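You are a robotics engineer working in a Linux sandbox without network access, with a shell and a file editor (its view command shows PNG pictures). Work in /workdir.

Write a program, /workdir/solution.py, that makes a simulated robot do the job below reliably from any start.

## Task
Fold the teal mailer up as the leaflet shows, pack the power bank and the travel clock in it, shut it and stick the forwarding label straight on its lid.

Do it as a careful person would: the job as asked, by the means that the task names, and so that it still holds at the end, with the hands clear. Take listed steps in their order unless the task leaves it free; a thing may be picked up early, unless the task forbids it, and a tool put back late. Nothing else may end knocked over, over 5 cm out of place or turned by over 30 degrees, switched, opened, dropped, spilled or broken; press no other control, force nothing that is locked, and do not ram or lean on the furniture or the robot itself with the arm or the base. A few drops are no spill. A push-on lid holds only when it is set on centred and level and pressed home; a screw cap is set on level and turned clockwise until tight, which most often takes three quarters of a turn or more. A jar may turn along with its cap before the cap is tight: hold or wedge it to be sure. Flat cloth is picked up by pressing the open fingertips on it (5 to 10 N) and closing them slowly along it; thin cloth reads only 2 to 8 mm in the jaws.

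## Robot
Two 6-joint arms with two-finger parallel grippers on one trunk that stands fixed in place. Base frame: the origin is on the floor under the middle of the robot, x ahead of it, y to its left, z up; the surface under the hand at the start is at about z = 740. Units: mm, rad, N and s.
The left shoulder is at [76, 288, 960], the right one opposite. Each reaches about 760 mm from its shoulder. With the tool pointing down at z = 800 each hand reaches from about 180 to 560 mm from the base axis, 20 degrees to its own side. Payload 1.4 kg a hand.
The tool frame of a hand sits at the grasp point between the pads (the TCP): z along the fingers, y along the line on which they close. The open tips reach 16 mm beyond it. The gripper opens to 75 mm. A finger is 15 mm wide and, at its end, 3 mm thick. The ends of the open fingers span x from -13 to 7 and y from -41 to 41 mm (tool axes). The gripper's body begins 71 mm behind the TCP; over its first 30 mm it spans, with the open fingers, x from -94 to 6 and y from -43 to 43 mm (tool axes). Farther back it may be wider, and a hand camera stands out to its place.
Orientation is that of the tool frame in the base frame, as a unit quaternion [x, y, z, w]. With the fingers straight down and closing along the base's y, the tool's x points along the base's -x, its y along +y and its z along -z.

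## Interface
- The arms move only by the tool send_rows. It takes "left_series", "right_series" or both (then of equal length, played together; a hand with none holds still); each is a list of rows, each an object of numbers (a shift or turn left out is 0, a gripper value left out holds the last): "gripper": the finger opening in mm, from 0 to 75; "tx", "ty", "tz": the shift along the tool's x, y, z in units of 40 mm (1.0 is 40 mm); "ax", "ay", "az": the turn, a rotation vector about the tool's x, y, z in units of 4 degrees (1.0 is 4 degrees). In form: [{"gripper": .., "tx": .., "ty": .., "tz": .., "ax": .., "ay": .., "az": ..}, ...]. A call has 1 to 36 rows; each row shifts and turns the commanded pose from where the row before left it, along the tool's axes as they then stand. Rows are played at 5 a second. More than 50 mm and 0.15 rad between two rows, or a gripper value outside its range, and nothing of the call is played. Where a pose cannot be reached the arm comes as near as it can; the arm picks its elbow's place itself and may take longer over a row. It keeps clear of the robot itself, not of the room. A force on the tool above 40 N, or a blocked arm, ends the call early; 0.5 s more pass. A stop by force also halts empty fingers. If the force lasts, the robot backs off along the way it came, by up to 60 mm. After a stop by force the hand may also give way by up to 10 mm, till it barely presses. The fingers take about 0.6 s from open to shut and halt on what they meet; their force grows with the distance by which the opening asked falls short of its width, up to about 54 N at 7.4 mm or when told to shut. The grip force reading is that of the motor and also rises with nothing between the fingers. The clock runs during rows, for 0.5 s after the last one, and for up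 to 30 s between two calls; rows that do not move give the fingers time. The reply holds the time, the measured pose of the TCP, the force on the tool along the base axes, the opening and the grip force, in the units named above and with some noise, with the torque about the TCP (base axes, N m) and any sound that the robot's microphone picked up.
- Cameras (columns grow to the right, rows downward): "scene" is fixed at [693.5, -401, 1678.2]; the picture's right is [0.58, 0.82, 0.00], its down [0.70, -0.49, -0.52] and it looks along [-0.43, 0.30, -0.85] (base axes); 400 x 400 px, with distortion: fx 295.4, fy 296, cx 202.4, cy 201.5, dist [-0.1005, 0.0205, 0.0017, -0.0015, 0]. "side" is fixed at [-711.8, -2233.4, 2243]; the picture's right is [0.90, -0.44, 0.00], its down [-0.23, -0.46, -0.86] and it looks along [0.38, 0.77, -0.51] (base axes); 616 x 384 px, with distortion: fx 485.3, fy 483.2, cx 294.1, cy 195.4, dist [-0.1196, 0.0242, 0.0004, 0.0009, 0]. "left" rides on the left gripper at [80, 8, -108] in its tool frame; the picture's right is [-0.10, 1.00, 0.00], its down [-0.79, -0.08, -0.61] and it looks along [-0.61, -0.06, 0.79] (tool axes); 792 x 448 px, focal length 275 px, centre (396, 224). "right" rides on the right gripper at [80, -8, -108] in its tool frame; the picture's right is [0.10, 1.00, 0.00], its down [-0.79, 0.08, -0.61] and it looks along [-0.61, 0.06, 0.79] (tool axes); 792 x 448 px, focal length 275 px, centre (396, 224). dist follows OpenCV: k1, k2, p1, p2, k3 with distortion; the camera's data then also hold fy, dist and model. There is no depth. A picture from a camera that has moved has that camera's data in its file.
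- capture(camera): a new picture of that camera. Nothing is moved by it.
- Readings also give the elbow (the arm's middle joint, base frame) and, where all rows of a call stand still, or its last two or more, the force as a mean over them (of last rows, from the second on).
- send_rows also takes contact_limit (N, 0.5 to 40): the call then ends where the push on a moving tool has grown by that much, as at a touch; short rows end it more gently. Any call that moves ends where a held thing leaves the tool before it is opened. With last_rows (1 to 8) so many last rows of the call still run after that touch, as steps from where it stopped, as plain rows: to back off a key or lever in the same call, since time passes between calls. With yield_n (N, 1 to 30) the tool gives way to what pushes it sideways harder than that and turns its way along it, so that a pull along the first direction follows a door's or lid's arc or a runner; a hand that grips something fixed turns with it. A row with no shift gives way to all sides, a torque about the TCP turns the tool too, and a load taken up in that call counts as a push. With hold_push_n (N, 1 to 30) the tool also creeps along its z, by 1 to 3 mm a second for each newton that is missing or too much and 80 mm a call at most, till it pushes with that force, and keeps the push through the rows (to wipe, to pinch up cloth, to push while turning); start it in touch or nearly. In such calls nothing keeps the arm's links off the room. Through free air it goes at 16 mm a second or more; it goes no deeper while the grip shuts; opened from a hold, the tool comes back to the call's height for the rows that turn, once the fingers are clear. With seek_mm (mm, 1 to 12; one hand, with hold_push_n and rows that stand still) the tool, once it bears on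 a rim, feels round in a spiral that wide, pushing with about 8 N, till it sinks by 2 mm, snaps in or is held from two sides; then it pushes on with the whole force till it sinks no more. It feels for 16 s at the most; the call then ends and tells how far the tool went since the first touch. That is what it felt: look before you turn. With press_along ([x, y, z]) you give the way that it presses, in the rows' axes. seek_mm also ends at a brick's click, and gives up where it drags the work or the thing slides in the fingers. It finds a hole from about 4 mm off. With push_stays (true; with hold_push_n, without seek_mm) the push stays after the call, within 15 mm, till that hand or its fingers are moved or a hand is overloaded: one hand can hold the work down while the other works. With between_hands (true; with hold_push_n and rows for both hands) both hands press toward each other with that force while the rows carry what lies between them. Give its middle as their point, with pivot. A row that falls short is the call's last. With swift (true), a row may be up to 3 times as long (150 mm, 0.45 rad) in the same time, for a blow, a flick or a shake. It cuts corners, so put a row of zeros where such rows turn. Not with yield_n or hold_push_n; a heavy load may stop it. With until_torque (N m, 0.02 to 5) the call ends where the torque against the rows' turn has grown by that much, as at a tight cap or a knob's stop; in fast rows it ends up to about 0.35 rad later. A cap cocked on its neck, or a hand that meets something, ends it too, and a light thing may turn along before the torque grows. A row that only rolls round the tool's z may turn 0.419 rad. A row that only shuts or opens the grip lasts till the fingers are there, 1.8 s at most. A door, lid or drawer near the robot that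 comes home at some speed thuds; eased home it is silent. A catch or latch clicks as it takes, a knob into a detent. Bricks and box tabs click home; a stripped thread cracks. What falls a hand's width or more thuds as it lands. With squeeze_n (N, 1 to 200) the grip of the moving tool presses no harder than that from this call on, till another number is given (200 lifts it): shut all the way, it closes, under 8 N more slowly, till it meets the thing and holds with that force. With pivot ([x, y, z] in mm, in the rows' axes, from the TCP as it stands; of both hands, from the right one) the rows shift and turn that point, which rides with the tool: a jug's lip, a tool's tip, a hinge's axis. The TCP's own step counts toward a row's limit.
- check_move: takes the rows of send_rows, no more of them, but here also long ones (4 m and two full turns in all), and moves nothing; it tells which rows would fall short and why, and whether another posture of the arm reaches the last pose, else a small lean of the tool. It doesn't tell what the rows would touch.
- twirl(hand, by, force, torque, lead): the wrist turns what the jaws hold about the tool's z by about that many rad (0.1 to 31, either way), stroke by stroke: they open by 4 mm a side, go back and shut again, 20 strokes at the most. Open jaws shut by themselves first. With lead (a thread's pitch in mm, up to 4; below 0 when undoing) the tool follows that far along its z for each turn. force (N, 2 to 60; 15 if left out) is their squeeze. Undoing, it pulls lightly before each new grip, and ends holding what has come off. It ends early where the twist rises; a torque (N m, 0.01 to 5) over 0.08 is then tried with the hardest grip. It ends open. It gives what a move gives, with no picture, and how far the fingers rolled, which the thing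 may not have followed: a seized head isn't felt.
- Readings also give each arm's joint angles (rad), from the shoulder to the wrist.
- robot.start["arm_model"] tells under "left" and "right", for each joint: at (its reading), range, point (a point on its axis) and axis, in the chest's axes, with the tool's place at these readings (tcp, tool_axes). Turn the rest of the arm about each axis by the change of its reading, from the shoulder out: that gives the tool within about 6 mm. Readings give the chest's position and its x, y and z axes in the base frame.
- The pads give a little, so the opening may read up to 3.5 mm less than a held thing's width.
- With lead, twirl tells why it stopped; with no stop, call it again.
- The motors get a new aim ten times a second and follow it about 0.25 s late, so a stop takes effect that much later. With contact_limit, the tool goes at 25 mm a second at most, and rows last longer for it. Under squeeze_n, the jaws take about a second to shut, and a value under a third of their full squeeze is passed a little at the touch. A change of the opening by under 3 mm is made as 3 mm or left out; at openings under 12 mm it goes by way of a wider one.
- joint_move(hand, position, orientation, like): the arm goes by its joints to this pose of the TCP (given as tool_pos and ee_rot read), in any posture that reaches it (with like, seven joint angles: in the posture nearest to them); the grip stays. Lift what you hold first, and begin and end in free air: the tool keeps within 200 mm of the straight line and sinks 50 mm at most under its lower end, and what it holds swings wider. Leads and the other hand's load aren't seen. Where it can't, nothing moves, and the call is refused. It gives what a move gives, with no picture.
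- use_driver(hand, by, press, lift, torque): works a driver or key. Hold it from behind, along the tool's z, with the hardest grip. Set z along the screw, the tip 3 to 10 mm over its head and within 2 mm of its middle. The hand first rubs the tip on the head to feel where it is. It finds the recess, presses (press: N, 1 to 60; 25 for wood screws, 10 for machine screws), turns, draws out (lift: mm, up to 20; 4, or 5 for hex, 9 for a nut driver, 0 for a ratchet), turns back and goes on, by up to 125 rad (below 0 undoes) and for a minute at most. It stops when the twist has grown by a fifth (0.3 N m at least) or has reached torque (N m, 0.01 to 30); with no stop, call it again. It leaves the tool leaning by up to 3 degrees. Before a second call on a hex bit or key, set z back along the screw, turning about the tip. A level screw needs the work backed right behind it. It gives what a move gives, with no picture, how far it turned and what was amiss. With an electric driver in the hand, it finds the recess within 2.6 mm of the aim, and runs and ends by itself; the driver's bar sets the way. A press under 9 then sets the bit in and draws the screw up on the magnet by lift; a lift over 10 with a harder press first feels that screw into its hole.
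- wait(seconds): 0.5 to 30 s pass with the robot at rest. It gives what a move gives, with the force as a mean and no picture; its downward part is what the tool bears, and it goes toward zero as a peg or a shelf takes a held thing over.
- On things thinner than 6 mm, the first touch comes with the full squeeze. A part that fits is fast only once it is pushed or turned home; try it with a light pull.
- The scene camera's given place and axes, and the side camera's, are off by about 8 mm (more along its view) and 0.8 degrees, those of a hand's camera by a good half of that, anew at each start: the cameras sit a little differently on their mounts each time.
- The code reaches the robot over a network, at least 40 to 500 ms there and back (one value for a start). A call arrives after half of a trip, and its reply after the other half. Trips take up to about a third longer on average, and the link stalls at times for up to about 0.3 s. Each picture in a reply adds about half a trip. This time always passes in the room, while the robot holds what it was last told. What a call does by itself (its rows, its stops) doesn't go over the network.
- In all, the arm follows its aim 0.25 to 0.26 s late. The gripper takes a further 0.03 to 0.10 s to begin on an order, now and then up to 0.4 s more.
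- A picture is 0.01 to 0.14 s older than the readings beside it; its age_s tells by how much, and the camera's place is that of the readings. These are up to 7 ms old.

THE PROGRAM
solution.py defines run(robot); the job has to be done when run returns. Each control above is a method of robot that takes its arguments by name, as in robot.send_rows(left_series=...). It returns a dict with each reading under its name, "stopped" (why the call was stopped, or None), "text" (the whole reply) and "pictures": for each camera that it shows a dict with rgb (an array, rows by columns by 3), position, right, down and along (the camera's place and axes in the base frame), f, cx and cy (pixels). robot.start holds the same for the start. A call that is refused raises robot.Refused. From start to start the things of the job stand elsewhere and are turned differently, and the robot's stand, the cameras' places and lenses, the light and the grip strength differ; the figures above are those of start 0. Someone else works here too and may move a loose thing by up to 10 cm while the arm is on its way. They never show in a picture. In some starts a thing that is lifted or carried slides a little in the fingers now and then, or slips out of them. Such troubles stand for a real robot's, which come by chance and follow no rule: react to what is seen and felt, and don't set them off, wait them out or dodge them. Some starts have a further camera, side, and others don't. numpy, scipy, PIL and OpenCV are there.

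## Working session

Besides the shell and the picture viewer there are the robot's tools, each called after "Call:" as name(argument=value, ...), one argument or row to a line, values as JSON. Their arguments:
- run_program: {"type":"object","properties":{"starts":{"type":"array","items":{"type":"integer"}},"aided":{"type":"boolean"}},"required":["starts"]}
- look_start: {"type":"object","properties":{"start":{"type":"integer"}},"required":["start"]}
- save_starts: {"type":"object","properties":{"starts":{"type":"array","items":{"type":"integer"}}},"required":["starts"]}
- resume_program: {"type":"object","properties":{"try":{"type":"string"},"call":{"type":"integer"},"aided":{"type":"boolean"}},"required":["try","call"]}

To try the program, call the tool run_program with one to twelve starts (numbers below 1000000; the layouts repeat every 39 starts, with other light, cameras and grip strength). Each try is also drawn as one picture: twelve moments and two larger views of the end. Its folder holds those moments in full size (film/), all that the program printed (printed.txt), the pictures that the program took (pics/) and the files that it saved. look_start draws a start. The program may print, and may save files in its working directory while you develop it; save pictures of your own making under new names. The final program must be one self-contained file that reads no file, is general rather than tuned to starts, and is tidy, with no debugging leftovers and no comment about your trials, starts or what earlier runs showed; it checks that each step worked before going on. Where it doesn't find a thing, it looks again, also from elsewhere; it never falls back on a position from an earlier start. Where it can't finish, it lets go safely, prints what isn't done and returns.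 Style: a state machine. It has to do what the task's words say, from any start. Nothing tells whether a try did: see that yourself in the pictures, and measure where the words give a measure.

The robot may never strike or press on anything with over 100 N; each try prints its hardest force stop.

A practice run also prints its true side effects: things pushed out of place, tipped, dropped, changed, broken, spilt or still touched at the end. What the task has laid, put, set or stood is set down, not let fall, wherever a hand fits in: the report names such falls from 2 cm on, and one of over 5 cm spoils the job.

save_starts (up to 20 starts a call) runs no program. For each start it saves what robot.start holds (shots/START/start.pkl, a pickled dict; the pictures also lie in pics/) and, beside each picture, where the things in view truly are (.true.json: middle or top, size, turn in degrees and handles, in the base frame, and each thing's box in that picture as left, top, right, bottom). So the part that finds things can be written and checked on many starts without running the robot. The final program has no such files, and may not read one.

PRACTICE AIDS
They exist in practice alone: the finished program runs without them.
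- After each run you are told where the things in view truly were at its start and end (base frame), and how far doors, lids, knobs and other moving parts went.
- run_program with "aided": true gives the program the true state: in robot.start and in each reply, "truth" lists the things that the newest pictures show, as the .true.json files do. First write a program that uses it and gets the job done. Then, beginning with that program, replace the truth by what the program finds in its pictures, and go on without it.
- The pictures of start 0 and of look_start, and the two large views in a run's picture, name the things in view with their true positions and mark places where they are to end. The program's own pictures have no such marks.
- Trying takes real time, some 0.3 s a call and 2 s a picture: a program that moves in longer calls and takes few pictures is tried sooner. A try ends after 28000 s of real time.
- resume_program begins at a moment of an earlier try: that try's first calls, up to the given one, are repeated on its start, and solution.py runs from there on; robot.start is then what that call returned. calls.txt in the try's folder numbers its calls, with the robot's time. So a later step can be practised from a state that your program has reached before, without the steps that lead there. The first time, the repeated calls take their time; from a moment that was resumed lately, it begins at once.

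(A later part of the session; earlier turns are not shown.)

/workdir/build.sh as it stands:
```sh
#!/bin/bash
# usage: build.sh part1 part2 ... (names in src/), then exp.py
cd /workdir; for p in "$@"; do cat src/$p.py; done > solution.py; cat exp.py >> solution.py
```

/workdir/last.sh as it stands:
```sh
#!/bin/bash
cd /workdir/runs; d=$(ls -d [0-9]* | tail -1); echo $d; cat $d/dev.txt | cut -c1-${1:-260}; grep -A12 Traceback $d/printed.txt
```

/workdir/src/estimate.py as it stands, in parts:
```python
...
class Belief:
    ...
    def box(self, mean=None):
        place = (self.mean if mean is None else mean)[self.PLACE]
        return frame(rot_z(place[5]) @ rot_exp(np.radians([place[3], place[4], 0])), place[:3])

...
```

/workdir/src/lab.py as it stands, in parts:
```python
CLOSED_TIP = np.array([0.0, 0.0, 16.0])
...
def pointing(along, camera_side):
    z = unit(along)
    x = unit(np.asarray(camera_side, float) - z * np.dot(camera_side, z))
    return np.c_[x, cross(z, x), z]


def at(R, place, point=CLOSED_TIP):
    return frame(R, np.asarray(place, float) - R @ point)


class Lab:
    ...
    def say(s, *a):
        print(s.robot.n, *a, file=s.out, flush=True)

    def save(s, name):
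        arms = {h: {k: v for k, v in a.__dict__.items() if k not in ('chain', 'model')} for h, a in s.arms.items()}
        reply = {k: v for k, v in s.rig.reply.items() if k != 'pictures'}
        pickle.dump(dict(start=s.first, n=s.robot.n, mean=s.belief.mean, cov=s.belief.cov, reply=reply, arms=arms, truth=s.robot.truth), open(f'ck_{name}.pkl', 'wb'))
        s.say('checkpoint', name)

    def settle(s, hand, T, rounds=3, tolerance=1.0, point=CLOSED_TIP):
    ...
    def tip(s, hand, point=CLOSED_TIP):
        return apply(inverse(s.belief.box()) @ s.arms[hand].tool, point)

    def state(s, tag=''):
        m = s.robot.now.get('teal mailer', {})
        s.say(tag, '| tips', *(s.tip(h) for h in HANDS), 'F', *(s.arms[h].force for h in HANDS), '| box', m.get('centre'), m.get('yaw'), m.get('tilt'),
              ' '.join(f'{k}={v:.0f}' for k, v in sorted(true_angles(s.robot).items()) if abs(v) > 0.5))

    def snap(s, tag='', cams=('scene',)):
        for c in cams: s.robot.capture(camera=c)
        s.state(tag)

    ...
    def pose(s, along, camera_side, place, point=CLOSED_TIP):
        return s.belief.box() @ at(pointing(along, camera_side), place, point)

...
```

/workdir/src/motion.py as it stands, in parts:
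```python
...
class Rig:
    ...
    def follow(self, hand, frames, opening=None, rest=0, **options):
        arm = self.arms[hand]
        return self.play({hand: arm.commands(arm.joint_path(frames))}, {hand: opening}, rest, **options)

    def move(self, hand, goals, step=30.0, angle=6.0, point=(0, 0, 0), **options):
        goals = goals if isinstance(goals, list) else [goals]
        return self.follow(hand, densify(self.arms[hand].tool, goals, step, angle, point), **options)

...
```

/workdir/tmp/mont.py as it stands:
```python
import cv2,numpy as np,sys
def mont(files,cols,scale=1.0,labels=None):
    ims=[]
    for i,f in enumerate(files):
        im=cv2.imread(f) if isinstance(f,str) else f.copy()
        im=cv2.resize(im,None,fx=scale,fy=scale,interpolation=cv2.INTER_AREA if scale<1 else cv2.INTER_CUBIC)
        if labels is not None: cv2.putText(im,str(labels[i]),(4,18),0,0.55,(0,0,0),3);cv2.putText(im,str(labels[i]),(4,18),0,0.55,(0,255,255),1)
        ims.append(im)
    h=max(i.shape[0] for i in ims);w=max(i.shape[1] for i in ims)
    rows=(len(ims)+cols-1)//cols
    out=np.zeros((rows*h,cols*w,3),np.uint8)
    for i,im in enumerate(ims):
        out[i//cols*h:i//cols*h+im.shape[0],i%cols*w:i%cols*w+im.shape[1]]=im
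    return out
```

```bash
cd /workdir; ./last.sh; cat > pics.py <<'E'
import sys,glob,cv2
sys.path.insert(0,'/workdir/tmp')
from mont import mont
import argparse
a=argparse.ArgumentParser();a.add_argument('-d',default='');a.add_argument('-c',default='');a.add_argument('-n',type=int,default=6);a.add_argument('-s',type=float,default=0.8);a.add_argument('-k',type=int,default=2);a.add_argument('-f',default='');a.add_argument('--crop',default='');a.add_argument('--film',action='store_true')
a=a.parse_args()
d=sorted(glob.glob('/workdir/runs/'+a.d+'*'))[-1]
fs=sorted(glob.glob(d+('/film/*.png' if a.film else '/pics/*'+a.c+'*.png')),key=lambda f:(len(f.split('/')[-1].split('_')[0]),f))
if a.f: fs=[f for f in fs if f.split('/')[-1].split('_')[0].lstrip('0') in a.f.split(',')]
else: fs=fs[-a.n:]
ims=[cv2.imread(f) for f in fs]
if a.crop: x0,y0,x1,y1=map(int,a.crop.split(','));ims=[i[y0:y1,x0:x1] for i in ims]
cv2.imwrite('/workdir/tmp/a.png',mont(ims,a.k,a.s,[f.split('/')[-1][:-4] for f in fs]));print(d,[f.split('/')[-1] for f in fs])
E
python3 pics.py -c left -n 4
```

```text
012_start3
46 resumed | tips [-44.7 -81.2   0.3] [ 379.6 -235.6  203.1] F [-6.5  2.7  6.3] [ 1.3 -0.8  1. ] | box [457.0, 48.0, 742.0] -89.0 0 
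47 roll 2 60 60.3 | tips [-44.8 -81.3   1.4] [ 379.7 -235.9  203. ] F [-6.1  1.5  4.4] [ 2.2 -0.6  0.5] | box [457.0, 48.0, 742.0] -89.0 0 
48 roll 4 60 60.3 | tips [-44.8 -81.4   2.3] [ 379.7 -236.   203. ] F [-4.9  2.3  3.2] [2.1 0.3 0.6] | box [457.0, 48.0, 742.0] -89.0 0 
49 roll 8 60 60.3 | tips [-45.2 -80.9   4.9] [ 379.7 -236.   203. ] F [-5.4  2.2  4.3] [ 1.4 -0.7  1.3] | box [457.0, 48.0, 742.0] -89.0 0 
50 pic | tips [-45.2 -80.9   4.9] [ 379.7 -236.   203. ] F [-5.4  2.2  4.3] [ 1.4 -0.7  1.3] | box [457.0, 48.0, 742.0] -89.0 0 
51 roll 14 60 60.3 | tips [-45.3 -80.    8.7] [ 379.7 -236.1  203. ] F [-5.5  2.5  3.7] [2.3 0.1 1.2] | box [458.0, 47.0, 741.0] -89.0 0 
52 roll 20 60 60.3 | tips [-45.5 -79.3  11.9] [ 379.7 -236.1  202.9] F [-5.5  2.5  3.7] [2.1 0.6 0.4] | box [458.0, 47.0, 741.0] -89.0 0 
53 pic | tips [-45.5 -79.3  11.9] [ 379.7 -236.1  202.9] F [-5.5  2.5  3.7] [2.1 0.6 0.4] | box [458.0, 47.0, 741.0] -89.0 0 
54 roll 26 60 60.3 | tips [-45.3 -76.2  14.7] [ 379.7 -236.2  202.9] F [-5.4  2.7  3.5] [ 1.6 -0.4  1. ] | box [459.0, 47.0, 742.0] -89.0 0 
Traceback (most recent call last):
  File "solution.py", line 843, in run
    rig.follow('left', [hand(-50, -6, tilt, w)], opening=w, rest=2); L.state(f'roll {tilt} {w} {arm.width}')
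    ~~~~~~~~~~^^^^^^^^^^^^^^^^^^^^^^^^^^^^^^^^^^^^^^^^^^^^^^^^^^^^^
  File "solution.py", line 690, in follow
    return self.play({hand: arm.commands(arm.joint_path(frames))}, {hand: opening}, rest, **options)
                                         ~~~~~~~~~~~~~~^^^^^^^^
  File "solution.py", line 622, in joint_path
    raise Unreachable(f'the {self.hand} hand cannot reach {np.round(T[:3, 3])}')
/workdir/runs/012_start3 ['058_left.png', '059_left.png', '064_left.png', '067_left.png']
```

View /workdir/tmp/a.png

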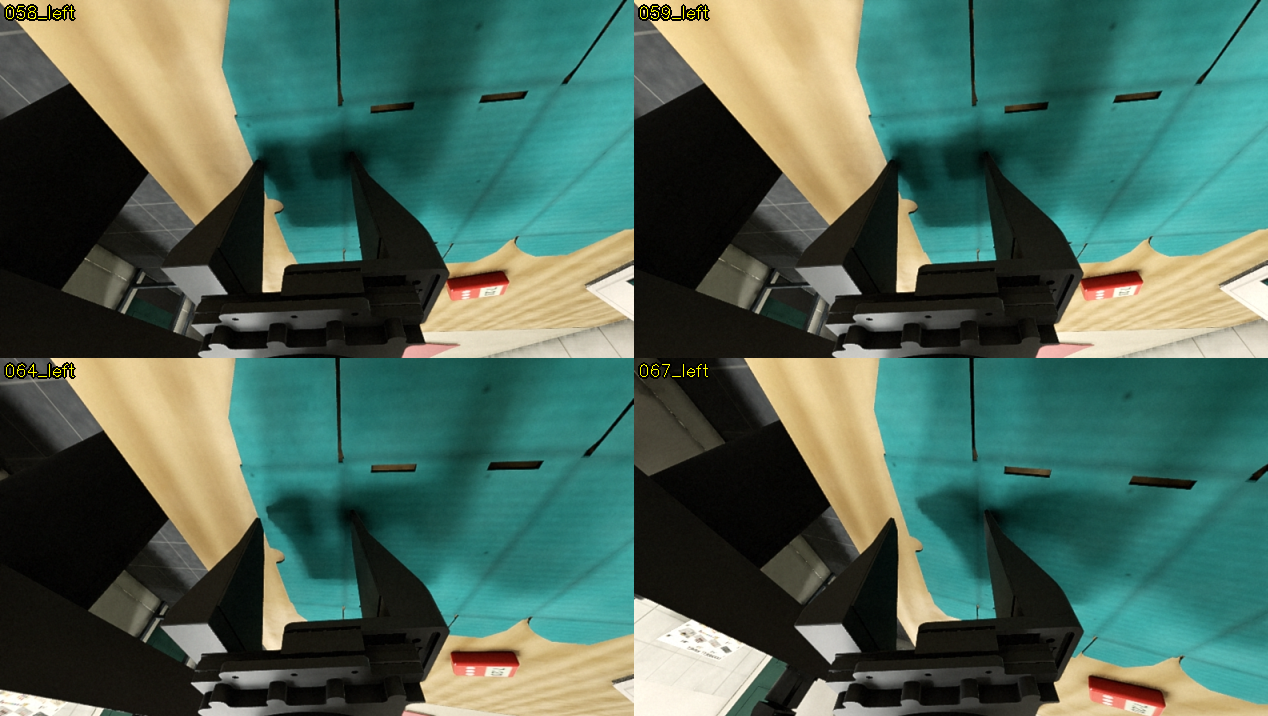

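```bash
cd /workdir; cat > exp.py <<'E'


def run(robot):
    L = Lab(robot, '/workdir/runs/008_start3/ck_cal.pkl'); rig = L.rig; arm = L.arms['left']
    L.snap('resumed')
    def hand(y, z, tilt, w):
        t = np.radians(tilt)
        R = pointing([0.1, -np.sin(t), -np.cos(t)], [-1, 0, 0])
        s = np.sign(R[1, 1])
        return L.belief.box() @ at(R, [-45, y, z], np.array([0, s * w / 2, 16]))
    def tips():
        return [L.tip('left', np.array([0, s * arm.width / 2, 16])) for s in (-1, 1)]
    rig.move('left', [hand(-48, 80, -4, 75), hand(-48, 10, -4, 75)], opening=75, rest=2); L.say(L.settle('left', hand(-48, 10, -4, 75))); L.snap('above', ('left',))
    for z in (5, 1, -3, -8):
        rig.follow('left', [hand(-48, z, -4, 75)], rest=2); L.state(f'down {z} {tips()}')
    L.snap('pic', ('left',))
    for w in (70, 65, 60):
        rig.follow('left', [hand(-48, -8, -4, w)], opening=w, rest=3); L.snap(f'close {w} {arm.width} {tips()}', ('left',))
    L.save('closed')
    for tilt, w in ((-1, 60), (2, 60), (4, 60), (8, 60), (14, 60), (20, 60), (25, 60)):
        rig.follow('left', [hand(-50, -8, tilt, w)], opening=w, rest=2); L.state(f'roll {tilt} {w} {arm.width}')
        if tilt in (8, 20): L.snap('pic', ('left',))
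    L.save('rolled')
    rig.follow('left', [hand(-50, -6, 25, 60)], opening=70, rest=4); L.snap('open', ('left',))
    L.robot.wait(seconds=10); L.snap('later')
E
./build.sh geom kin model edges estimate motion dev lab; python3 -c "import solution"
```

```text
(no output)
```

Call:
resume_program(
  try="008_start3",
  call=28,
  aided=true,
)

```text
start 3: the program ran to its end; ended at 99 s after 30 calls; force stops 0; side effects: parcel is still touched; parcel front is still touched; picture: runs/013_start3/film.png
truly, at the start (base frame, mm): teal mailer middle [458.0, 48.0, 741.0], turned -90.0 degrees; power bank middle [457.0, -260.0, 748.0], turned -92.0 degrees; teal mailer inside top [462.0, 48.0, 743.0], turned -90.0 degrees; travel clock middle [588.0, -161.0, 749.0], turned -71.0 degrees; forwarding label middle [588.0, 305.0, 815.0], turned -66.0 degrees; teal mailer left front ear middle [371.0, 157.0, 741.0], turned to -0.0 degrees (shut 90.0, open 0.0); teal mailer front wall middle [371.0, 47.0, 741.0], turned to 0.0 degrees (shut 90.0, open 0.0); teal mailer left outer wall middle [457.0, 168.0, 741.0], turned to -0.0 degrees (shut 90.0, open 0.0); teal mailer left wall top middle [457.0, 203.0, 741.0], turned to -0.0 degrees (shut 90.0, open 0.0); teal mailer left inner wall middle [457.0, 237.0, 741.0], turned to 0.0 degrees (shut 90.0, open 0.0); teal mailer right front ear middle [373.0, -63.0, 741.0], turned to -0.0 degrees (shut 90.0, open 0.0); teal mailer left back ear middle [544.0, 159.0, 741.0], turned to 0.0 degrees (shut 90.0, open 0.0); teal mailer right outer wall middle [459.0, -72.0, 741.0], turned to -0.0 degrees (shut 90.0, open 0.0); teal mailer back wall middle [546.0, 49.0, 741.0], turned to -0.0 degrees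 (shut 90.0, open 0.0); teal mailer right wall top middle [460.0, -107.0, 741.0], turned to -0.0 degrees (shut 90.0, open 0.0); teal mailer right back ear middle [546.0, -61.0, 741.0], turned to -0.0 degrees (shut 90.0, open 0.0)
truly, at the end (base frame, mm): teal mailer middle [462.0, 47.0, 742.0], turned -90.0 degrees; power bank middle [457.0, -260.0, 748.0], turned -92.0 degrees; teal mailer inside top [466.0, 47.0, 743.0], turned -90.0 degrees; travel clock middle [588.0, -161.0, 749.0], turned -71.0 degrees; forwarding label middle [588.0, 305.0, 815.0], turned -66.0 degrees; teal mailer front wall middle [374.0, 47.0, 742.0], turned to 0.1 degrees (shut 90.0, open 0.0); teal mailer left front ear middle [375.0, 157.0, 742.0], turned to 0.0 degrees (shut 90.0, open 0.0); teal mailer left outer wall middle [461.0, 167.0, 742.0], turned to 0.0 degrees (shut 90.0, open 0.0); teal mailer left wall top middle [461.0, 202.0, 742.0], turned to -0.0 degrees (shut 90.0, open 0.0); teal mailer right front ear middle [376.0, -63.0, 742.0], turned to -0.0 degrees (shut 90.0, open 0.0); teal mailer left inner wall middle [461.0, 237.0, 742.0], turned to -0.0 degrees (shut 90.0, open 0.0); teal mailer back wall middle [550.0, 48.0, 742.0], turned to -0.0 degrees (shut 90.0, open 0.0); teal mailer left back ear middle [548.0, 158.0, 742.0], turned to 0.0 degrees (shut 90.0, open 0.0); teal mailer right outer wall middle [463.0, -73.0, 742.0], turned to 0.0 degrees (shut 90.0, open 0.0); teal mailer right wall top middle [463.0, -107.0, 742.0], turned to -0.0 degrees (shut 90.0, open 0.0); teal mailer right back ear middle [549.0, -62.0, 742.0], turned to 0.0 degrees (shut 90.0, open 0.0)
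truly, parts that move: teal mailer left front ear turns from 90 (shut) to 0 (open) degrees: -0 at the start, -0 to -0 on the way, 0 at the end; teal mailer front wall turns from 90 (shut) to 0 (open) degrees: 0 at the start, 0 to 0.1 on the way, 0.1 at the end; teal mailer left outer wall turns from 90 (shut) to 0 (open) degrees: -0 at the start, -0 to -0 on the way, 0 at the end; teal mailer left wall top turns from 90 (shut) to 0 (open) degrees: -0 at the start, -0 to -0 on the way, -0 at the end; teal mailer left inner wall turns from 90 (shut) to 0 (open) degrees: 0 at the start, 0 to 0 on the way, -0 at the end; teal mailer right front ear turns from 90 (shut) to 0 (open) degrees: -0 at the start, -0 to -0 on the way, -0 at the end; teal mailer left back ear turns from 90 (shut) to 0 (open) degrees: 0 at the start, 0 to 0 on the way, 0 at the end; teal mailer right outer wall turns from 90 (shut) to 0 (open) degrees: -0 at the start, -0 to -0 on the way, 0 at the end
```

```bash
cd /workdir; ./last.sh; python3 pics.py -c left -n 6 --crop 200,100,600,300 -s 1.5
```

```text
013_start3
29 resumed | tips [-287.1 -224.1  204.5] [ 378.7 -232.3  203.3] F [ 0.5  0.8 -1.1] [ 2.3 -0.4  2.5] | box [458.0, 48.0, 741.0] -90.0 0 
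33 1.4605577675121209
34 above | tips [-45.5 -84.2   8.1] [ 379.4 -235.2  203.4] F [-0.7  0.6 -2. ] [2.4 0.1 1.2] | box [458.0, 48.0, 741.0] -90.0 0 
35 down 5 [array([ -46.9, -124.4,    2. ]), array([-47. , -49.5,   7. ])] | tips [-46.9 -87.    4.5] [ 379.5 -235.3  203.3] F [0.7 0.1 2.2] [2.4 0.5 0.8] | box [458.0, 48.0, 741.0] -90.0 0 
36 down 1 [array([ -46. , -124. ,   -2.6]), array([-46. , -49.1,   2.3])] | tips [-46.  -86.6  -0.2] [ 379.5 -235.4  203.3] F [-3.6  2.9  2.5] [2.2 0.2 1.3] | box [458.0, 48.0, 741.0] -90.0 0 
37 down -3 [array([ -46.5, -123.3,   -2.4]), array([-46.6, -48.3,   2.7])] | tips [-46.5 -85.8   0.1] [ 379.5 -235.5  203.3] F [ 1.2 -1.5  5.3] [2.7 0.1 0.7] | box [458.0, 48.0, 741.0] -90.0 0 
38 down -8 [array([ -46.2, -123.1,   -2.4]), array([-46.4, -48.5,   2.6])] | tips [-46.3 -85.8   0.1] [ 379.5 -235.5  203.2] F [ 0.4  0.3 10.4] [ 2.4 -0.5  0.8] | box [458.0, 48.0, 741.0] -90.0 0 
39 pic | tips [-46.3 -85.8   0.1] [ 379.5 -235.5  203.2] F [ 0.4  0.3 10.4] [ 2.4 -0.5  0.8] | box [458.0, 48.0, 741.0] -90.0 0 
41 close 70 70.2 [array([ -46.2, -123. ,   -2.8]), array([-46.2, -52.9,   1.3])] | tips [-46.2 -88.   -0.7] [ 379.5 -235.4  203.1] F [-5.   2.8  8.2] [ 2.  -0.9  0.7] | box [458.0, 48.0, 741.0] -90.0 0 
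43 close 65 65.2 [array([ -46. , -121.3,   -2.9]), array([-46.1, -56.2,   0.2])] | tips [-46.1 -88.8  -1.4] [ 379.5 -235.5  203.1] F [-6.7  2.4  8.5] [ 1.6 -0.4  0.6] | box [458.0, 48.0, 741.0] -90.0 0 
45 close 60 60.3 [array([ -46. , -117.3,   -3. ]), array([-45.9, -57. ,  -0. ])] | tips [-46.  -87.2  -1.5] [ 379.6 -235.6  203.1] F [-7.3  2.2  7.5] [ 2.5 -0.4  0.1] | box [458.0, 48.0, 742.0] -89.0 0 
45 checkpoint closed
46 roll -1 60 60.0 | tips [-45.4 -83.5  -0.6] [ 379.6 -235.7  203. ] F [-5.3  1.8  7.2] [ 1.6 -0.5  0.7] | box [461.0, 48.0, 742.0] -90.0 0 
47 roll 2 60 60.0 | tips [-45.8 -83.4   1. ] [ 379.6 -235.7  203. ] F [-6.4  2.2  5.4] [ 2.1  0.  -0.1] | box [461.0, 48.0, 742.0] -90.0 0 
48 roll 4 60 60.0 | tips [-45.8 -83.3   2.3] [ 379.6 -235.8  203. ] F [-5.1  3.1  4.5] [1.8 0.  0.1] | box [461.0, 48.0, 742.0] -90.0 0 
49 roll 8 60 60.0 | tips [-46.  -83.    4.6] [ 379.6 -235.8  203. ] F [-5.4  2.2  5.2] [1.5 0.2 0.3] | box [461.0, 48.0, 742.0] -90.0 0 
50 pic | tips [-46.  -83.    4.6] [ 379.6 -235.8  203. ] F [-5.4  2.2  5.2] [1.5 0.2 0.3] | box [461.0, 48.0, 742.0] -90.0 0 
51 roll 14 60 60.0 | tips [-45.9 -82.3   7.8] [ 379.6 -235.9  202.9] F [-5.6  2.6  4.8] [ 2.5 -0.3  0.5] | box [461.0, 48.0, 742.0] -90.0 0 
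52 roll 20 60 60.0 | tips [-46.6 -81.4  11.2] [ 379.7 -236.1  202.9] F [-6.5  1.5  4.1] [2.1 0.1 0.6] | box [461.0, 48.0, 742.0] -90.0 0 
53 pic | tips [-46.6 -81.4  11.2] [ 379.7 -236.1  202.9] F [-6.5  1.5  4.1] [2.1 0.1 0.6] | box [461.0, 48.0, 742.0] -90.0 0 
54 roll 25 60 60.0 | tips [-46.2 -80.1  13.6] [ 379.7 -236.1  202.9] F [-7.5  3.3  4. ] [1.4 0.  0.8] | box [462.0, 47.0, 742.0] -90.0 0 
54 checkpoint rolled
56 open | tips [-45.3 -84.2  16.1] [ 379.7 -236.2  202.9] F [-3.5  2.6  5.3] [1.3 0.1 0. ] | box [462.0, 47.0, 742.0] -90.0 0 
58 later | tips [-45.3 -84.2  16.1] [ 379.7 -236.2  202.9] F [-3.5  2.6  5.3] [1.3 0.1 0. ] | box [462.0, 47.0, 742.0] -90.0 0 
/workdir/runs/013_start3 ['053_left.png', '055_left.png', '057_left.png', '063_left.png', '067_left.png', '070_left.png']
```

View /workdir/tmp/a.png

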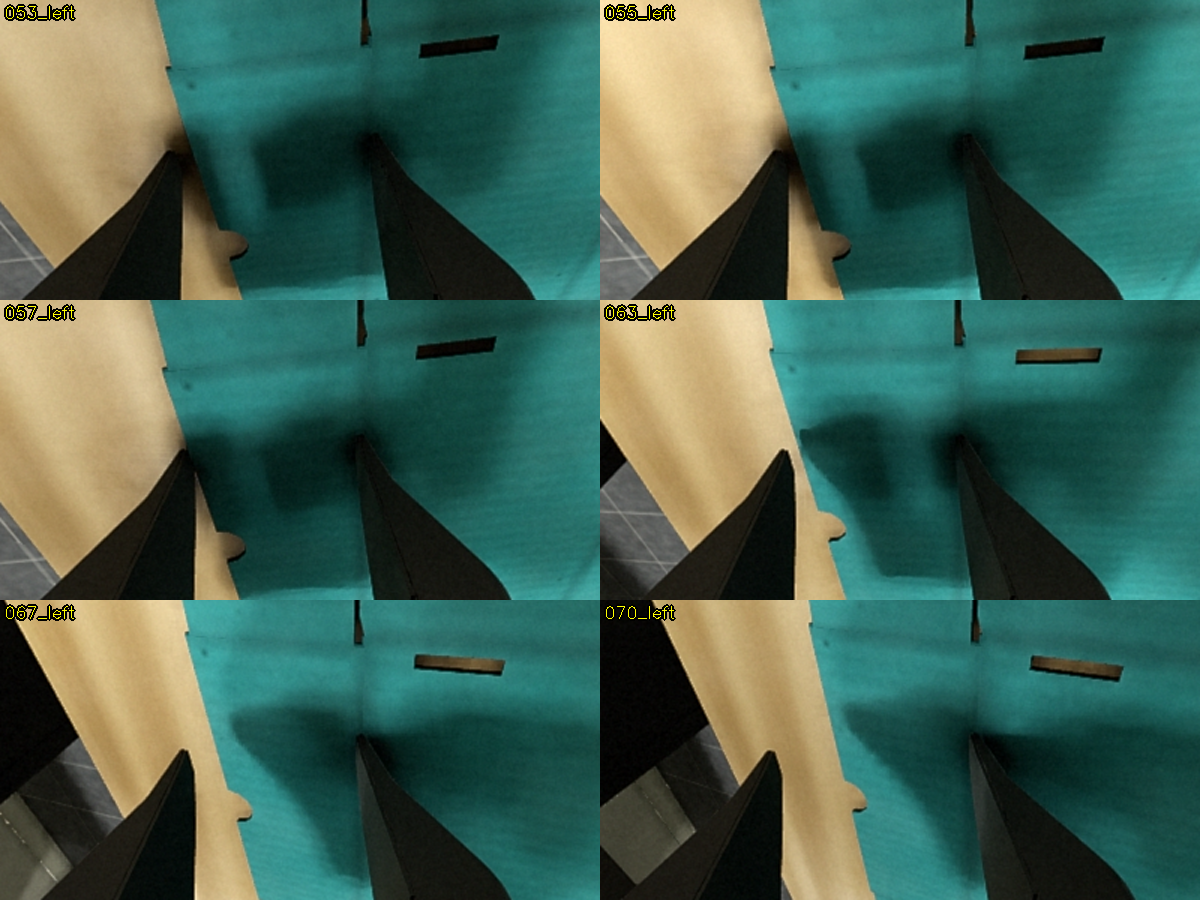

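```bash
cd /workdir; cat > exp.py <<'E'


def run(robot):
    L = Lab(robot, '/workdir/runs/008_start3/ck_cal.pkl'); rig = L.rig; arm = L.arms['left']
    L.snap('resumed')
    t = np.radians(25)
    hold = lambda y, z: L.pose([-np.sin(t), 0, -np.cos(t)], [1, 0, 0], [25, y, z])
    rig.move('right', [hold(15, 80), hold(15, 12)], opening=75, rest=2, point=CLOSED_TIP); L.say(L.settle('right', hold(15, 12))); L.state('above')
    for z in (5, 1, -4, -9):
        rig.follow('right', [hold(15, z)], rest=2); L.state(f'hold {z}')
    L.save('held')
    def lift(y, z, tilt=10):
        t = np.radians(tilt)
        R = pointing([0.05, np.sin(t), -np.cos(t)], [-1, 0, 0])
        return L.belief.box() @ at(R, [-40, y, z], P)
    P = np.array([0, -25, 16.0]) * [1, np.sign(pointing([0, 0, -1], [-1, 0, 0])[1, 1]), 1]
    rig.move('left', [lift(-122, 80), lift(-122, 10)], opening=50, rest=2); L.say(L.settle('left', lift(-122, 10))); L.snap(f'above {L.tip("left", P)}', ('left',))
    for z in (5, 1, -3, -5):
        rig.follow('left', [lift(-122, z)], rest=2); L.state(f'down {z} {L.tip("left", P)}')
    for y in (8, 2, -4, -10):
        rig.follow('right', [hold(y, -8)], rest=2); L.snap(f'drag {y} {L.tip("left", P)}', ('left',))
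    L.save('met')
    for y, z in ((-114, -3), (-110, -2), (-110, 0), (-110, 2), (-110, 4), (-110, 7), (-110, 12), (-108, 18), (-104, 25), (-95, 32), (-80, 38), (-65, 40)):
        rig.follow('left', [lift(y, z)], rest=2); L.state(f'lift {y} {z} {L.tip("left", P)}')
        if z in (7, 25, 40): L.snap('pic', ('left',))
    L.save('up')
    rig.move('left', lift(-130, 40), rest=2, step=15); L.snap('released', ('left',))
    L.robot.wait(seconds=10); L.snap('later')
E
./build.sh geom kin model edges estimate motion dev lab; python3 -c "import solution"
```

```text
(no output)
```

Call:
resume_program(
  try="008_start3",
  call=28,
  aided=true,
)

```text
start 3: the program ran to its end; ended at 110 s after 45 calls; force stops 0; side effects: parcel is still touched; picture: runs/014_start3/film.png
truly, at the start (base frame, mm): teal mailer middle [458.0, 48.0, 741.0], turned -90.0 degrees; power bank middle [457.0, -260.0, 748.0], turned -92.0 degrees; teal mailer inside top [462.0, 48.0, 743.0], turned -90.0 degrees; travel clock middle [588.0, -161.0, 749.0], turned -71.0 degrees; forwarding label middle [588.0, 305.0, 815.0], turned -66.0 degrees; teal mailer left front ear middle [371.0, 157.0, 741.0], turned to -0.0 degrees (shut 90.0, open 0.0); teal mailer front wall middle [371.0, 47.0, 741.0], turned to 0.0 degrees (shut 90.0, open 0.0); teal mailer left outer wall middle [457.0, 168.0, 741.0], turned to -0.0 degrees (shut 90.0, open 0.0); teal mailer left wall top middle [457.0, 203.0, 741.0], turned to -0.0 degrees (shut 90.0, open 0.0); teal mailer left inner wall middle [457.0, 237.0, 741.0], turned to 0.0 degrees (shut 90.0, open 0.0); teal mailer right front ear middle [373.0, -63.0, 741.0], turned to -0.0 degrees (shut 90.0, open 0.0);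 teal mailer left back ear middle [544.0, 159.0, 741.0], turned to 0.0 degrees (shut 90.0, open 0.0); teal mailer right outer wall middle [459.0, -72.0, 741.0], turned to -0.0 degrees (shut 90.0, open 0.0); teal mailer back wall middle [546.0, 49.0, 741.0], turned to -0.0 degrees (shut 90.0, open 0.0); teal mailer right wall top middle [460.0, -107.0, 741.0], turned to -0.0 degrees (shut 90.0, open 0.0); teal mailer right back ear middle [546.0, -61.0, 741.0], turned to -0.0 degrees (shut 90.0, open 0.0)
truly, at the end (base frame, mm): teal mailer middle [461.0, 50.0, 741.0], turned -89.0 degrees; power bank middle [457.0, -260.0, 748.0], turned -92.0 degrees; teal mailer inside top [465.0, 50.0, 743.0], turned -89.0 degrees; travel clock middle [588.0, -161.0, 749.0], turned -71.0 degrees; forwarding label middle [588.0, 305.0, 815.0], turned -66.0 degrees; teal mailer front wall middle [373.0, 49.0, 742.0], turned to 0.0 degrees (shut 90.0, open 0.0); teal mailer back wall middle [549.0, 51.0, 741.0], turned to 0.0 degrees (shut 90.0, open 0.0); teal mailer right outer wall middle [462.0, -70.0, 741.0], turned to 0.0 degrees (shut 90.0, open 0.0); teal mailer left front ear middle [373.0, 159.0, 742.0], turned to -0.0 degrees (shut 90.0, open 0.0); teal mailer right back ear middle [548.0, -59.0, 741.0], turned to 0.0 degrees (shut 90.0, open 0.0); teal mailer right wall top middle [462.0, -105.0, 742.0], turned to -0.0 degrees (shut 90.0, open 0.0); teal mailer right front ear middle [375.0, -60.0, 742.0], turned to 0.0 degrees (shut 90.0, open 0.0); teal mailer left outer wall middle [460.0, 170.0, 741.0], turned to 0.0 degrees (shut 90.0, open 0.0); teal mailer right inner wall middle [462.0, -139.0, 742.0], turned to -0.0 degrees (shut 90.0, open 0.0); teal mailer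 left back ear middle [546.0, 161.0, 742.0], turned to 0.0 degrees (shut 90.0, open 0.0); teal mailer lid middle [635.0, 52.0, 741.0], turned to -0.0 degrees (shut 90.0, open 0.0)
truly, parts that move: teal mailer left front ear turns from 90 (shut) to 0 (open) degrees: -0 at the start, -0 to -0 on the way, -0 at the end; teal mailer front wall turns from 90 (shut) to 0 (open) degrees: 0 at the start, 0 to 0 on the way, 0 at the end; teal mailer left outer wall turns from 90 (shut) to 0 (open) degrees: -0 at the start, -0 to -0 on the way, 0 at the end; teal mailer left wall top turns from 90 (shut) to 0 (open) degrees: -0 at the start, -0 to -0 on the way, -0 at the end; teal mailer left inner wall turns from 90 (shut) to 0 (open) degrees: 0 at the start, 0 to 0 on the way, 0 at the end; teal mailer right front ear turns from 90 (shut) to 0 (open) degrees: -0 at the start, -0 to -0 on the way, 0 at the end; teal mailer left back ear turns from 90 (shut) to 0 (open) degrees: 0 at the start, 0 to 0 on the way, 0 at the end; teal mailer right outer wall turns from 90 (shut) to 0 (open) degrees: -0 at the start, -0 to -0 on the way, 0 at the end
!! 46 left hand out of reach, approached as far as the arm can: row 1 (row 1: the arm would meet the other arm; short by 46.0 mm and 0.035 rad)
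   !! 47 right hand out of reach, approached as far as the arm can: row 1 (row 1: the arm would meet the other arm; short by 16.0 mm and 0.017 rad)
   !! 49 right hand out of reach, approached as far as the arm can: row 1 (row 1: the arm would meet the other arm; short by 15.0 mm and 0.017 rad)
   !! 51 right hand out of reach, approached as far as the arm can: row 1 (row 1: the arm would meet the other arm; short by 23.0 mm and 0.017 rad)
   !! 53 right hand out of reach, approached as far as the arm can: row 1 (row 1: the arm would meet the other arm; short by 28.0 mm and 0.017 rad)
   !! 55 left hand out of reach, approached as far as the arm can: row 1 (row 1: the arm would meet the other arm; short by 44.0 mm and 0.035 rad)
   !! 56 left hand out of reach, approached as far as the arm can: row 1 (row 1: the arm would meet the other arm; short by 45.0 mm and 0.035 rad)
   !! 57 left hand out of reach, approached as far as the arm can: row 1 (row 1: the arm would meet the other arm; short by 44.0 mm and 0.035 rad)
   !! 58 left hand out of reach, approached as far as the arm can: row 1 (row 1: the arm would meet the other arm; short by 42.0 mm and 0.035 rad)
   !! 59 left hand out of reach, approached as far as the arm can: row 1 (row 1: the arm would meet the other arm; short by 42.0 mm and 0.035 rad)
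   !! 60 left hand out of reach, approached as far as the arm can: row 1 (row 1: the arm would meet the other arm; short by 41.0 mm and 0.035 rad)
   !! 62 left hand out of reach, approached as far as the arm can: row 1 (row 1: the arm would meet the other arm; short by 37.0 mm and 0.035 rad)
   !! 63 left hand out of reach, approached as far as the arm can: row 1 (row 1: the arm would meet the other arm; short by 35.0 mm and 0.035 rad)
   !! 64 left hand out of reach, approached as far as the arm can: row 1 (row 1: the arm would meet the other arm; short by 32.0 mm and 0.035 rad)
   !! 66 left hand out of reach, approached as far as the arm can: row 1 (row 1: the arm would meet the other arm; short by 30.0 mm and 0.035 rad)
   !! 67 left hand out of reach, approached as far as the arm can: row 1 (row 1: the arm would meet the other arm; short by 33.0 mm and 0.035 rad)
   !! 68 left hand out of reach, approached as far as the arm can: row 1 (row 1: the arm would meet the other arm; short by 39.0 mm and 0.035 rad)
```

```bash
cd /workdir; ./last.sh; python3 pics.py -c left -n 6 --crop 200,100,600,300 -s 1.5
```

```text
014_start3
29 resumed | tips [-287.1 -224.1  204.5] [ 378.7 -232.3  203.3] F [ 0.5  0.8 -1.1] [ 2.3 -0.4  2.5] | box [458.0, 48.0, 741.0] -90.0 0 
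33 2.294192449397676
33 above | tips [-287.1 -224.   204.9] [23.4 13.6 12.7] F [ 1.6 -0.2  0.1] [-7.1 -4.1  1.2] | box [458.0, 48.0, 741.0] -90.0 0 
34 hold 5 | tips [-287.1 -224.   204.9] [23.7 14.   8.4] F [ 0.6  0.4 -0.6] [0.8 0.2 1.6] | box [458.0, 48.0, 741.0] -90.0 0 
35 hold 1 | tips [-287.1 -223.9  205. ] [24.5 13.7  4.5] F [ 1.1 -0.3 -0.7] [ 0.  -0.6  2.2] | box [458.0, 48.0, 741.0] -90.0 0 
36 hold -4 | tips [-287.2 -223.9  205. ] [24.6 13.5  1.2] F [ 0.5 -0.7 -0.8] [-6.9 -5.5  1.9] | box [458.0, 48.0, 741.0] -90.0 0 
37 hold -9 | tips [-287.2 -223.8  205.3] [23.7 15.3  1.3] F [ 0.5 -0.9 -1.1] [-7.7 -4.2  3.7] | box [459.0, 49.0, 741.0] -90.0 0 
37 checkpoint held
41 67.42286761672739
42 above [ -50.2 -129.1   76.3] | tips [ -52.  -104.5   80.3] [23.5 15.9  1.4] F [-3.1  3.4  0.1] [-7.1 -3.9  3.9] | box [459.0, 49.0, 741.0] -90.0 0 
43 down 5 [ -49.6 -127.8   76.4] | tips [ -51.3 -103.2   80.6] [23.4 16.   1.4] F [-2.4  2.3  0.6] [-5.8 -4.4  4.1] | box [459.0, 49.0, 741.0] -90.0 0 
44 down 1 [ -49.5 -127.8   76.4] | tips [ -51.2 -103.2   80.6] [23.4 16.   1.4] F [-2.9  2.8  1.5] [-7.  -4.1  4.2] | box [459.0, 49.0, 741.0] -90.0 0 
45 down -3 [ -49.5 -127.8   76.5] | tips [ -51.2 -103.2   80.7] [23.4 16.3  1.3] F [-2.   2.1  0.3] [-6.4 -4.7  3.9] | box [459.0, 50.0, 741.0] -90.0 0 
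46 down -5 [ -49.4 -127.8   76.5] | tips [ -51.1 -103.2   80.7] [23.3 16.2  1.3] F [-2.6  2.7  0.4] [-6.4 -4.   3.1] | box [460.0, 50.0, 741.0] -90.0 0 
48 drag 8 [ -49.3 -127.7   76.5] | tips [ -51.  -103.1   80.7] [24.2 16.6  0.6] F [-1.9  2.5  0.1] [-6.6 -3.1  4.4] | box [460.0, 50.0, 741.0] -90.0 0 
50 drag 2 [ -49.2 -127.7   76.5] | tips [ -50.9 -103.1   80.7] [24.2 16.7  0.6] F [-1.5  3.2  0.4] [-6.7 -2.8  3.2] | box [460.0, 50.0, 741.0] -90.0 0 
52 drag -4 [ -49.1 -127.7   76.6] | tips [ -50.8 -103.1   80.7] [24.1 16.7  0.6] F [-2.5  2.7  0.5] [-6.3 -3.7  2.7] | box [460.0, 50.0, 741.0] -90.0 0 
54 drag -10 [ -49.1 -127.5   76.6] | tips [ -50.9 -102.9   80.7] [24.1 16.8  0.6] F [-2.1  1.9  0.4] [-5.9 -3.9  4.6] | box [460.0, 50.0, 741.0] -90.0 0 
54 checkpoint met
55 lift -114 -3 [ -49.1 -127.5   76.6] | tips [ -50.8 -102.9   80.7] [24.  16.7  0.6] F [-1.6  2.6  0.8] [-7.2 -4.4  4.5] | box [460.0, 50.0, 741.0] -90.0 0 
56 lift -110 -2 [ -49.  -127.5   76.6] | tips [ -50.7 -102.9   80.7] [24.  16.9  0.6] F [-2.   2.2  0.2] [-6.1 -4.2  4.1] | box [460.0, 50.0, 741.0] -90.0 0 
57 lift -110 0 [ -49.  -127.5   76.6] | tips [ -50.7 -102.9   80.8] [24.  16.9  0.6] F [-2.1  1.8  1.5] [-4.6 -3.2  3.5] | box [460.0, 50.0, 741.0] -90.0 0 
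58 lift -110 2 [ -48.9 -127.5   76.6] | tips [ -50.6 -102.9   80.8] [24.  16.9  0.6] F [-1.9  2.3  0.4] [-5.4 -3.7  3.8] | box [460.0, 50.0, 741.0] -90.0 0 
59 lift -110 4 [ -48.8 -127.4   76.6] | tips [ -50.5 -102.8   80.8] [23.9 17.   0.7] F [-2.2  2.3  0.4] [-6.1 -3.5  4.1] | box [460.0, 50.0, 741.0] -90.0 0 
60 lift -110 7 [ -48.8 -127.4   76.6] | tips [ -50.5 -102.8   80.8] [24.  17.1  0.7] F [-1.9  1.8  0.2] [-6.8 -2.6  3.8] | box [460.0, 50.0, 741.0] -90.0 0 
61 pic | tips [ -50.5 -102.8   80.8] [24.  17.1  0.7] F [-1.9  1.8  0.2] [-6.8 -2.6  3.8] | box [460.0, 50.0, 741.0] -90.0 0 
62 lift -110 12 [ -48.7 -127.4   76.6] | tips [ -50.4 -102.8   80.8] [24.  17.1  0.7] F [-2.3  2.2  0.5] [-5.  -4.   4.2] | box [460.0, 50.0, 741.0] -90.0 0 
63 lift -108 18 [ -48.6 -127.4   76.6] | tips [ -50.3 -102.8   80.8] [23.9 17.2  0.7] F [-1.5  3.  -0.1] [-5.4 -3.7  3.7] | box [460.0, 50.0, 741.0] -90.0 0 
64 lift -104 25 [ -48.6 -127.3   76.6] | tips [ -50.3 -102.7   80.8] [23.9 17.2  0.7] F [-1.8  1.9  1.1] [-5.4 -4.   3.6] | box [460.0, 50.0, 741.0] -89.0 0 
65 pic | tips [ -50.3 -102.7   80.8] [23.9 17.2  0.7] F [-1.8  1.9  1.1] [-5.4 -4.   3.6] | box [460.0, 50.0, 741.0] -89.0 0 
66 lift -95 32 [ -48.4 -127.5   76.4] | tips [ -50.1 -102.9   80.6] [23.9 17.2  0.7] F [-1.5  3.   0.9] [-5.6 -3.1  4.4] | box [460.0, 50.0, 741.0] -89.0 0 
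67 lift -80 38 [ -48.4 -127.5   76.4] | tips [ -50.1 -102.9   80.6] [24.  17.3  0.5] F [-0.9  3.   0.3] [-5.5 -3.2  3.2] | box [460.0, 50.0, 741.0] -89.0 0 
68 lift -65 40 [ -48.3 -127.5   76.5] | tips [ -50.  -102.9   80.7] [23.8 17.3  0.5] F [-1.6  2.5  0. ] [-5.6 -2.9  4. ] | box [460.0, 50.0, 741.0] -89.0 0 
69 pic | tips [ -50.  -102.9   80.7] [23.8 17.3  0.5] F [-1.6  2.5  0. ] [-5.6 -2.9  4. ] | box [460.0, 50.0, 741.0] -89.0 0 
69 checkpoint up
71 released | tips [ -41.4 -102.4   41.8] [23.7 17.3  0.5] F [ 0.1 -0.2  1.6] [-5.3 -3.6  4.5] | box [460.0, 50.0, 741.0] -89.0 0 
73 later | tips [ -41.4 -102.4   41.8] [23.7 17.3  0.5] F [ 0.1 -0.2  1.6] [-5.3 -3.6  4.5] | box [461.0, 50.0, 741.0] -89.0 0 
/workdir/runs/014_start3 ['065_left.png', '067_left.png', '075_left.png', '080_left.png', '084_left.png', '087_left.png']
```

View /workdir/tmp/a.png

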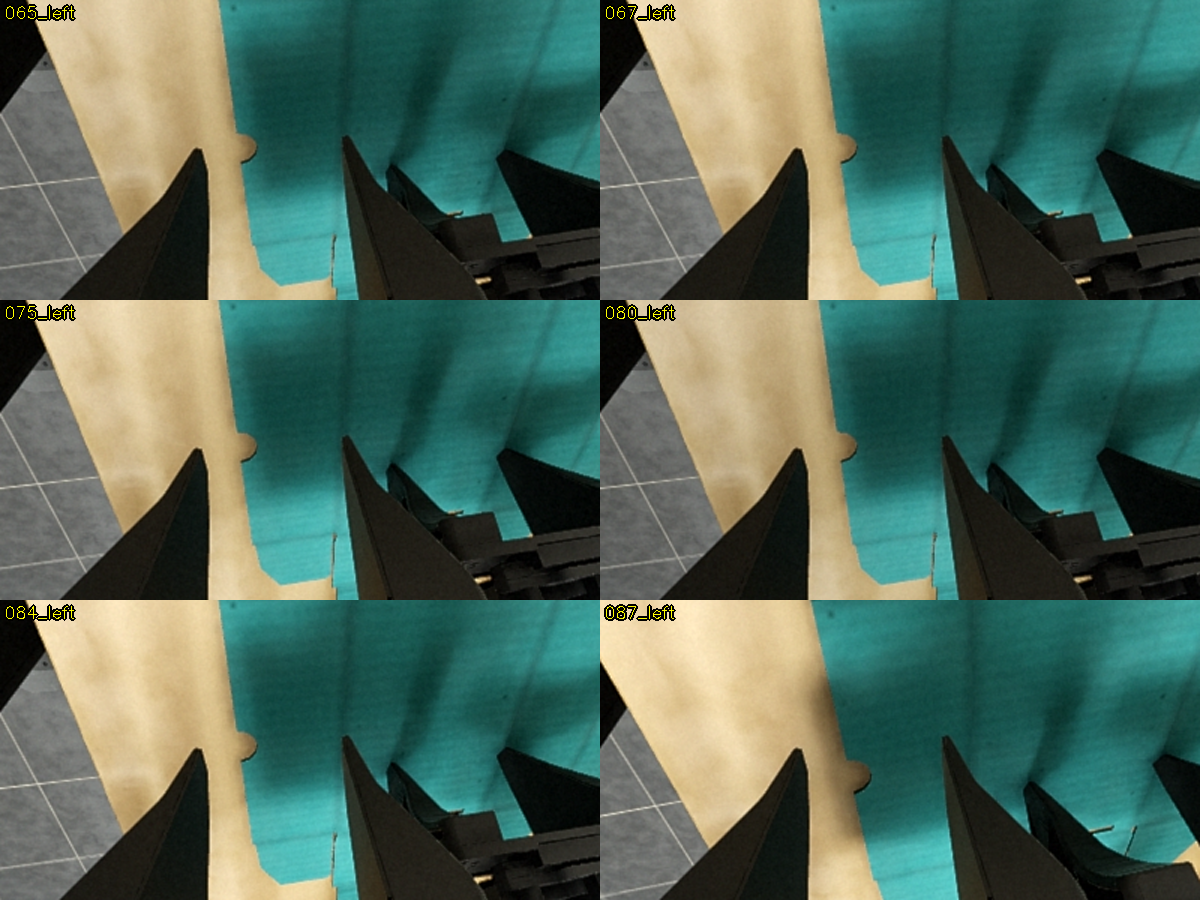

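```bash
cd /workdir; cat > exp.py <<'E'


def run(robot):
    L = Lab(robot, '/workdir/runs/014_start3/ck_held.pkl'); rig = L.rig; arm = L.arms['left']
    L.snap('resumed', ('left',))
    t = np.radians(25)
    hold = lambda x, z: L.pose([-np.sin(t), 0, -np.cos(t)], [1, 0, 0], [x, 15, z])
    def lift(x, z, tilt=10):
        t = np.radians(tilt)
        R = pointing([np.sin(t), 0, -np.cos(t)], [0, -1, 0])
        return L.belief.box() @ at(R, [x, 5, z], P)
    P = np.array([0, -25, 16.0]) * [1, np.sign(pointing([0, 0, -1], [0, -1, 0])[0, 1]), 1]
    rig.move('left', [lift(-224, 120), lift(-224, 10)], opening=50, rest=2); L.say(L.settle('left', lift(-224, 10))); L.snap(f'above {L.tip("left", P)}', ('left',))
    for z in (5, 1, -3, -5):
        rig.follow('left', [lift(-224, z)], rest=2); L.state(f'down {z} {L.tip("left", P)}')
    for x in (18, 12, 6, 0):
        rig.follow('right', [hold(x, -8)], rest=2); L.snap(f'drag {x} {L.tip("left", P)}', ('left',))
    L.save('met')
    for x, z in ((-216, -3), (-212, -2), (-212, 0), (-212, 2), (-212, 4), (-212, 7), (-212, 12), (-210, 18), (-206, 25), (-198, 32), (-185, 38), (-165, 40)):
        rig.follow('left', [lift(x, z)], rest=2); L.state(f'lift {x} {z} {L.tip("left", P)}')
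        if z in (7, 25, 40): L.snap('pic', ('left',))
    L.save('up')
    rig.move('left', lift(-230, 40), rest=2, step=15); L.snap('released', ('left',))
    L.robot.wait(seconds=10); L.snap('later')
E
./build.sh geom kin model edges estimate motion dev lab; python3 -c "import solution"
```

```text
(no output)
```

Call:
resume_program(
  try="014_start3",
  call=37,
  aided=true,
)

```text
start 3: the program ran to its end; ended at 119 s after 37 calls; force stops 0; side effects: parcel is still touched; picture: runs/015_start3/film.png
truly, at the start (base frame, mm): teal mailer middle [458.0, 48.0, 741.0], turned -90.0 degrees; power bank middle [457.0, -260.0, 748.0], turned -92.0 degrees; teal mailer inside top [462.0, 48.0, 743.0], turned -90.0 degrees; travel clock middle [588.0, -161.0, 749.0], turned -71.0 degrees; forwarding label middle [588.0, 305.0, 815.0], turned -66.0 degrees; teal mailer left front ear middle [371.0, 157.0, 741.0], turned to -0.0 degrees (shut 90.0, open 0.0); teal mailer front wall middle [371.0, 47.0, 741.0], turned to 0.0 degrees (shut 90.0, open 0.0); teal mailer left outer wall middle [457.0, 168.0, 741.0], turned to -0.0 degrees (shut 90.0, open 0.0); teal mailer left wall top middle [457.0, 203.0, 741.0], turned to -0.0 degrees (shut 90.0, open 0.0); teal mailer left inner wall middle [457.0, 237.0, 741.0], turned to 0.0 degrees (shut 90.0, open 0.0); teal mailer right front ear middle [373.0, -63.0, 741.0], turned to -0.0 degrees (shut 90.0, open 0.0); teal mailer left back ear middle [544.0, 159.0, 741.0], turned to 0.0 degrees (shut 90.0, open 0.0); teal mailer right outer wall middle [459.0, -72.0, 741.0], turned to -0.0 degrees (shut 90.0, open 0.0); teal mailer back wall middle [546.0, 49.0, 741.0], turned to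 -0.0 degrees (shut 90.0, open 0.0); teal mailer right wall top middle [460.0, -107.0, 741.0], turned to -0.0 degrees (shut 90.0, open 0.0); teal mailer right back ear middle [546.0, -61.0, 741.0], turned to -0.0 degrees (shut 90.0, open 0.0)
truly, at the end (base frame, mm): teal mailer middle [461.0, 51.0, 741.0], turned -90.0 degrees; power bank middle [457.0, -260.0, 748.0], turned -92.0 degrees; teal mailer inside top [465.0, 51.0, 743.0], turned -90.0 degrees; travel clock middle [588.0, -161.0, 749.0], turned -71.0 degrees; forwarding label middle [588.0, 305.0, 815.0], turned -66.0 degrees; teal mailer left inner wall middle [461.0, 240.0, 742.0], turned to 0.1 degrees (shut 90.0, open 0.0); teal mailer back wall middle [549.0, 51.0, 741.0], turned to -0.0 degrees (shut 90.0, open 0.0); teal mailer left wall top middle [461.0, 206.0, 742.0], turned to -0.0 degrees (shut 90.0, open 0.0); teal mailer left outer wall middle [461.0, 171.0, 742.0], turned to 0.0 degrees (shut 90.0, open 0.0); teal mailer front wall middle [373.0, 51.0, 742.0], turned to 0.1 degrees (shut 90.0, open 0.0); teal mailer right outer wall middle [460.0, -69.0, 742.0], turned to 0.1 degrees (shut 90.0, open 0.0); teal mailer right back ear middle [547.0, -59.0, 742.0], turned to 0.0 degrees (shut 90.0, open 0.0); teal mailer left front ear middle [374.0, 161.0, 742.0], turned to 0.0 degrees (shut 90.0, open 0.0); teal mailer right front ear middle [374.0, -59.0, 742.0], turned to -0.0 degrees (shut 90.0, open 0.0); teal mailer left back ear middle [548.0, 161.0, 742.0], turned to 0.0 degrees (shut 90.0, open 0.0); teal mailer right wall top middle [460.0, -104.0, 742.0], turned to -0.0 degrees (shut 90.0, open 0.0)
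truly, parts that move: teal mailer left front ear turns from 90 (shut) to 0 (open) degrees: -0 at the start, -0 to -0 on the way, 0 at the end; teal mailer front wall turns from 90 (shut) to 0 (open) degrees: 0 at the start, 0 to 0.1 on the way, 0.1 at the end; teal mailer left outer wall turns from 90 (shut) to 0 (open) degrees: -0 at the start, -0 to 6.2 on the way, 0 at the end; teal mailer left wall top turns from 90 (shut) to 0 (open) degrees: -0 at the start, -0 to 7.5 on the way, -0 at the end; teal mailer left inner wall turns from 90 (shut) to 0 (open) degrees: 0 at the start, 0 to 7.1 on the way, 0.1 at the end; teal mailer right front ear turns from 90 (shut) to 0 (open) degrees: -0 at the start, -0 to -0 on the way, -0 at the end; teal mailer left back ear turns from 90 (shut) to 0 (open) degrees: 0 at the start, 0 to 0 on the way, 0 at the end; teal mailer right outer wall turns from 90 (shut) to 0 (open) degrees: -0 at the start, -0 to 0.1 on the way, 0.1 at the end
```

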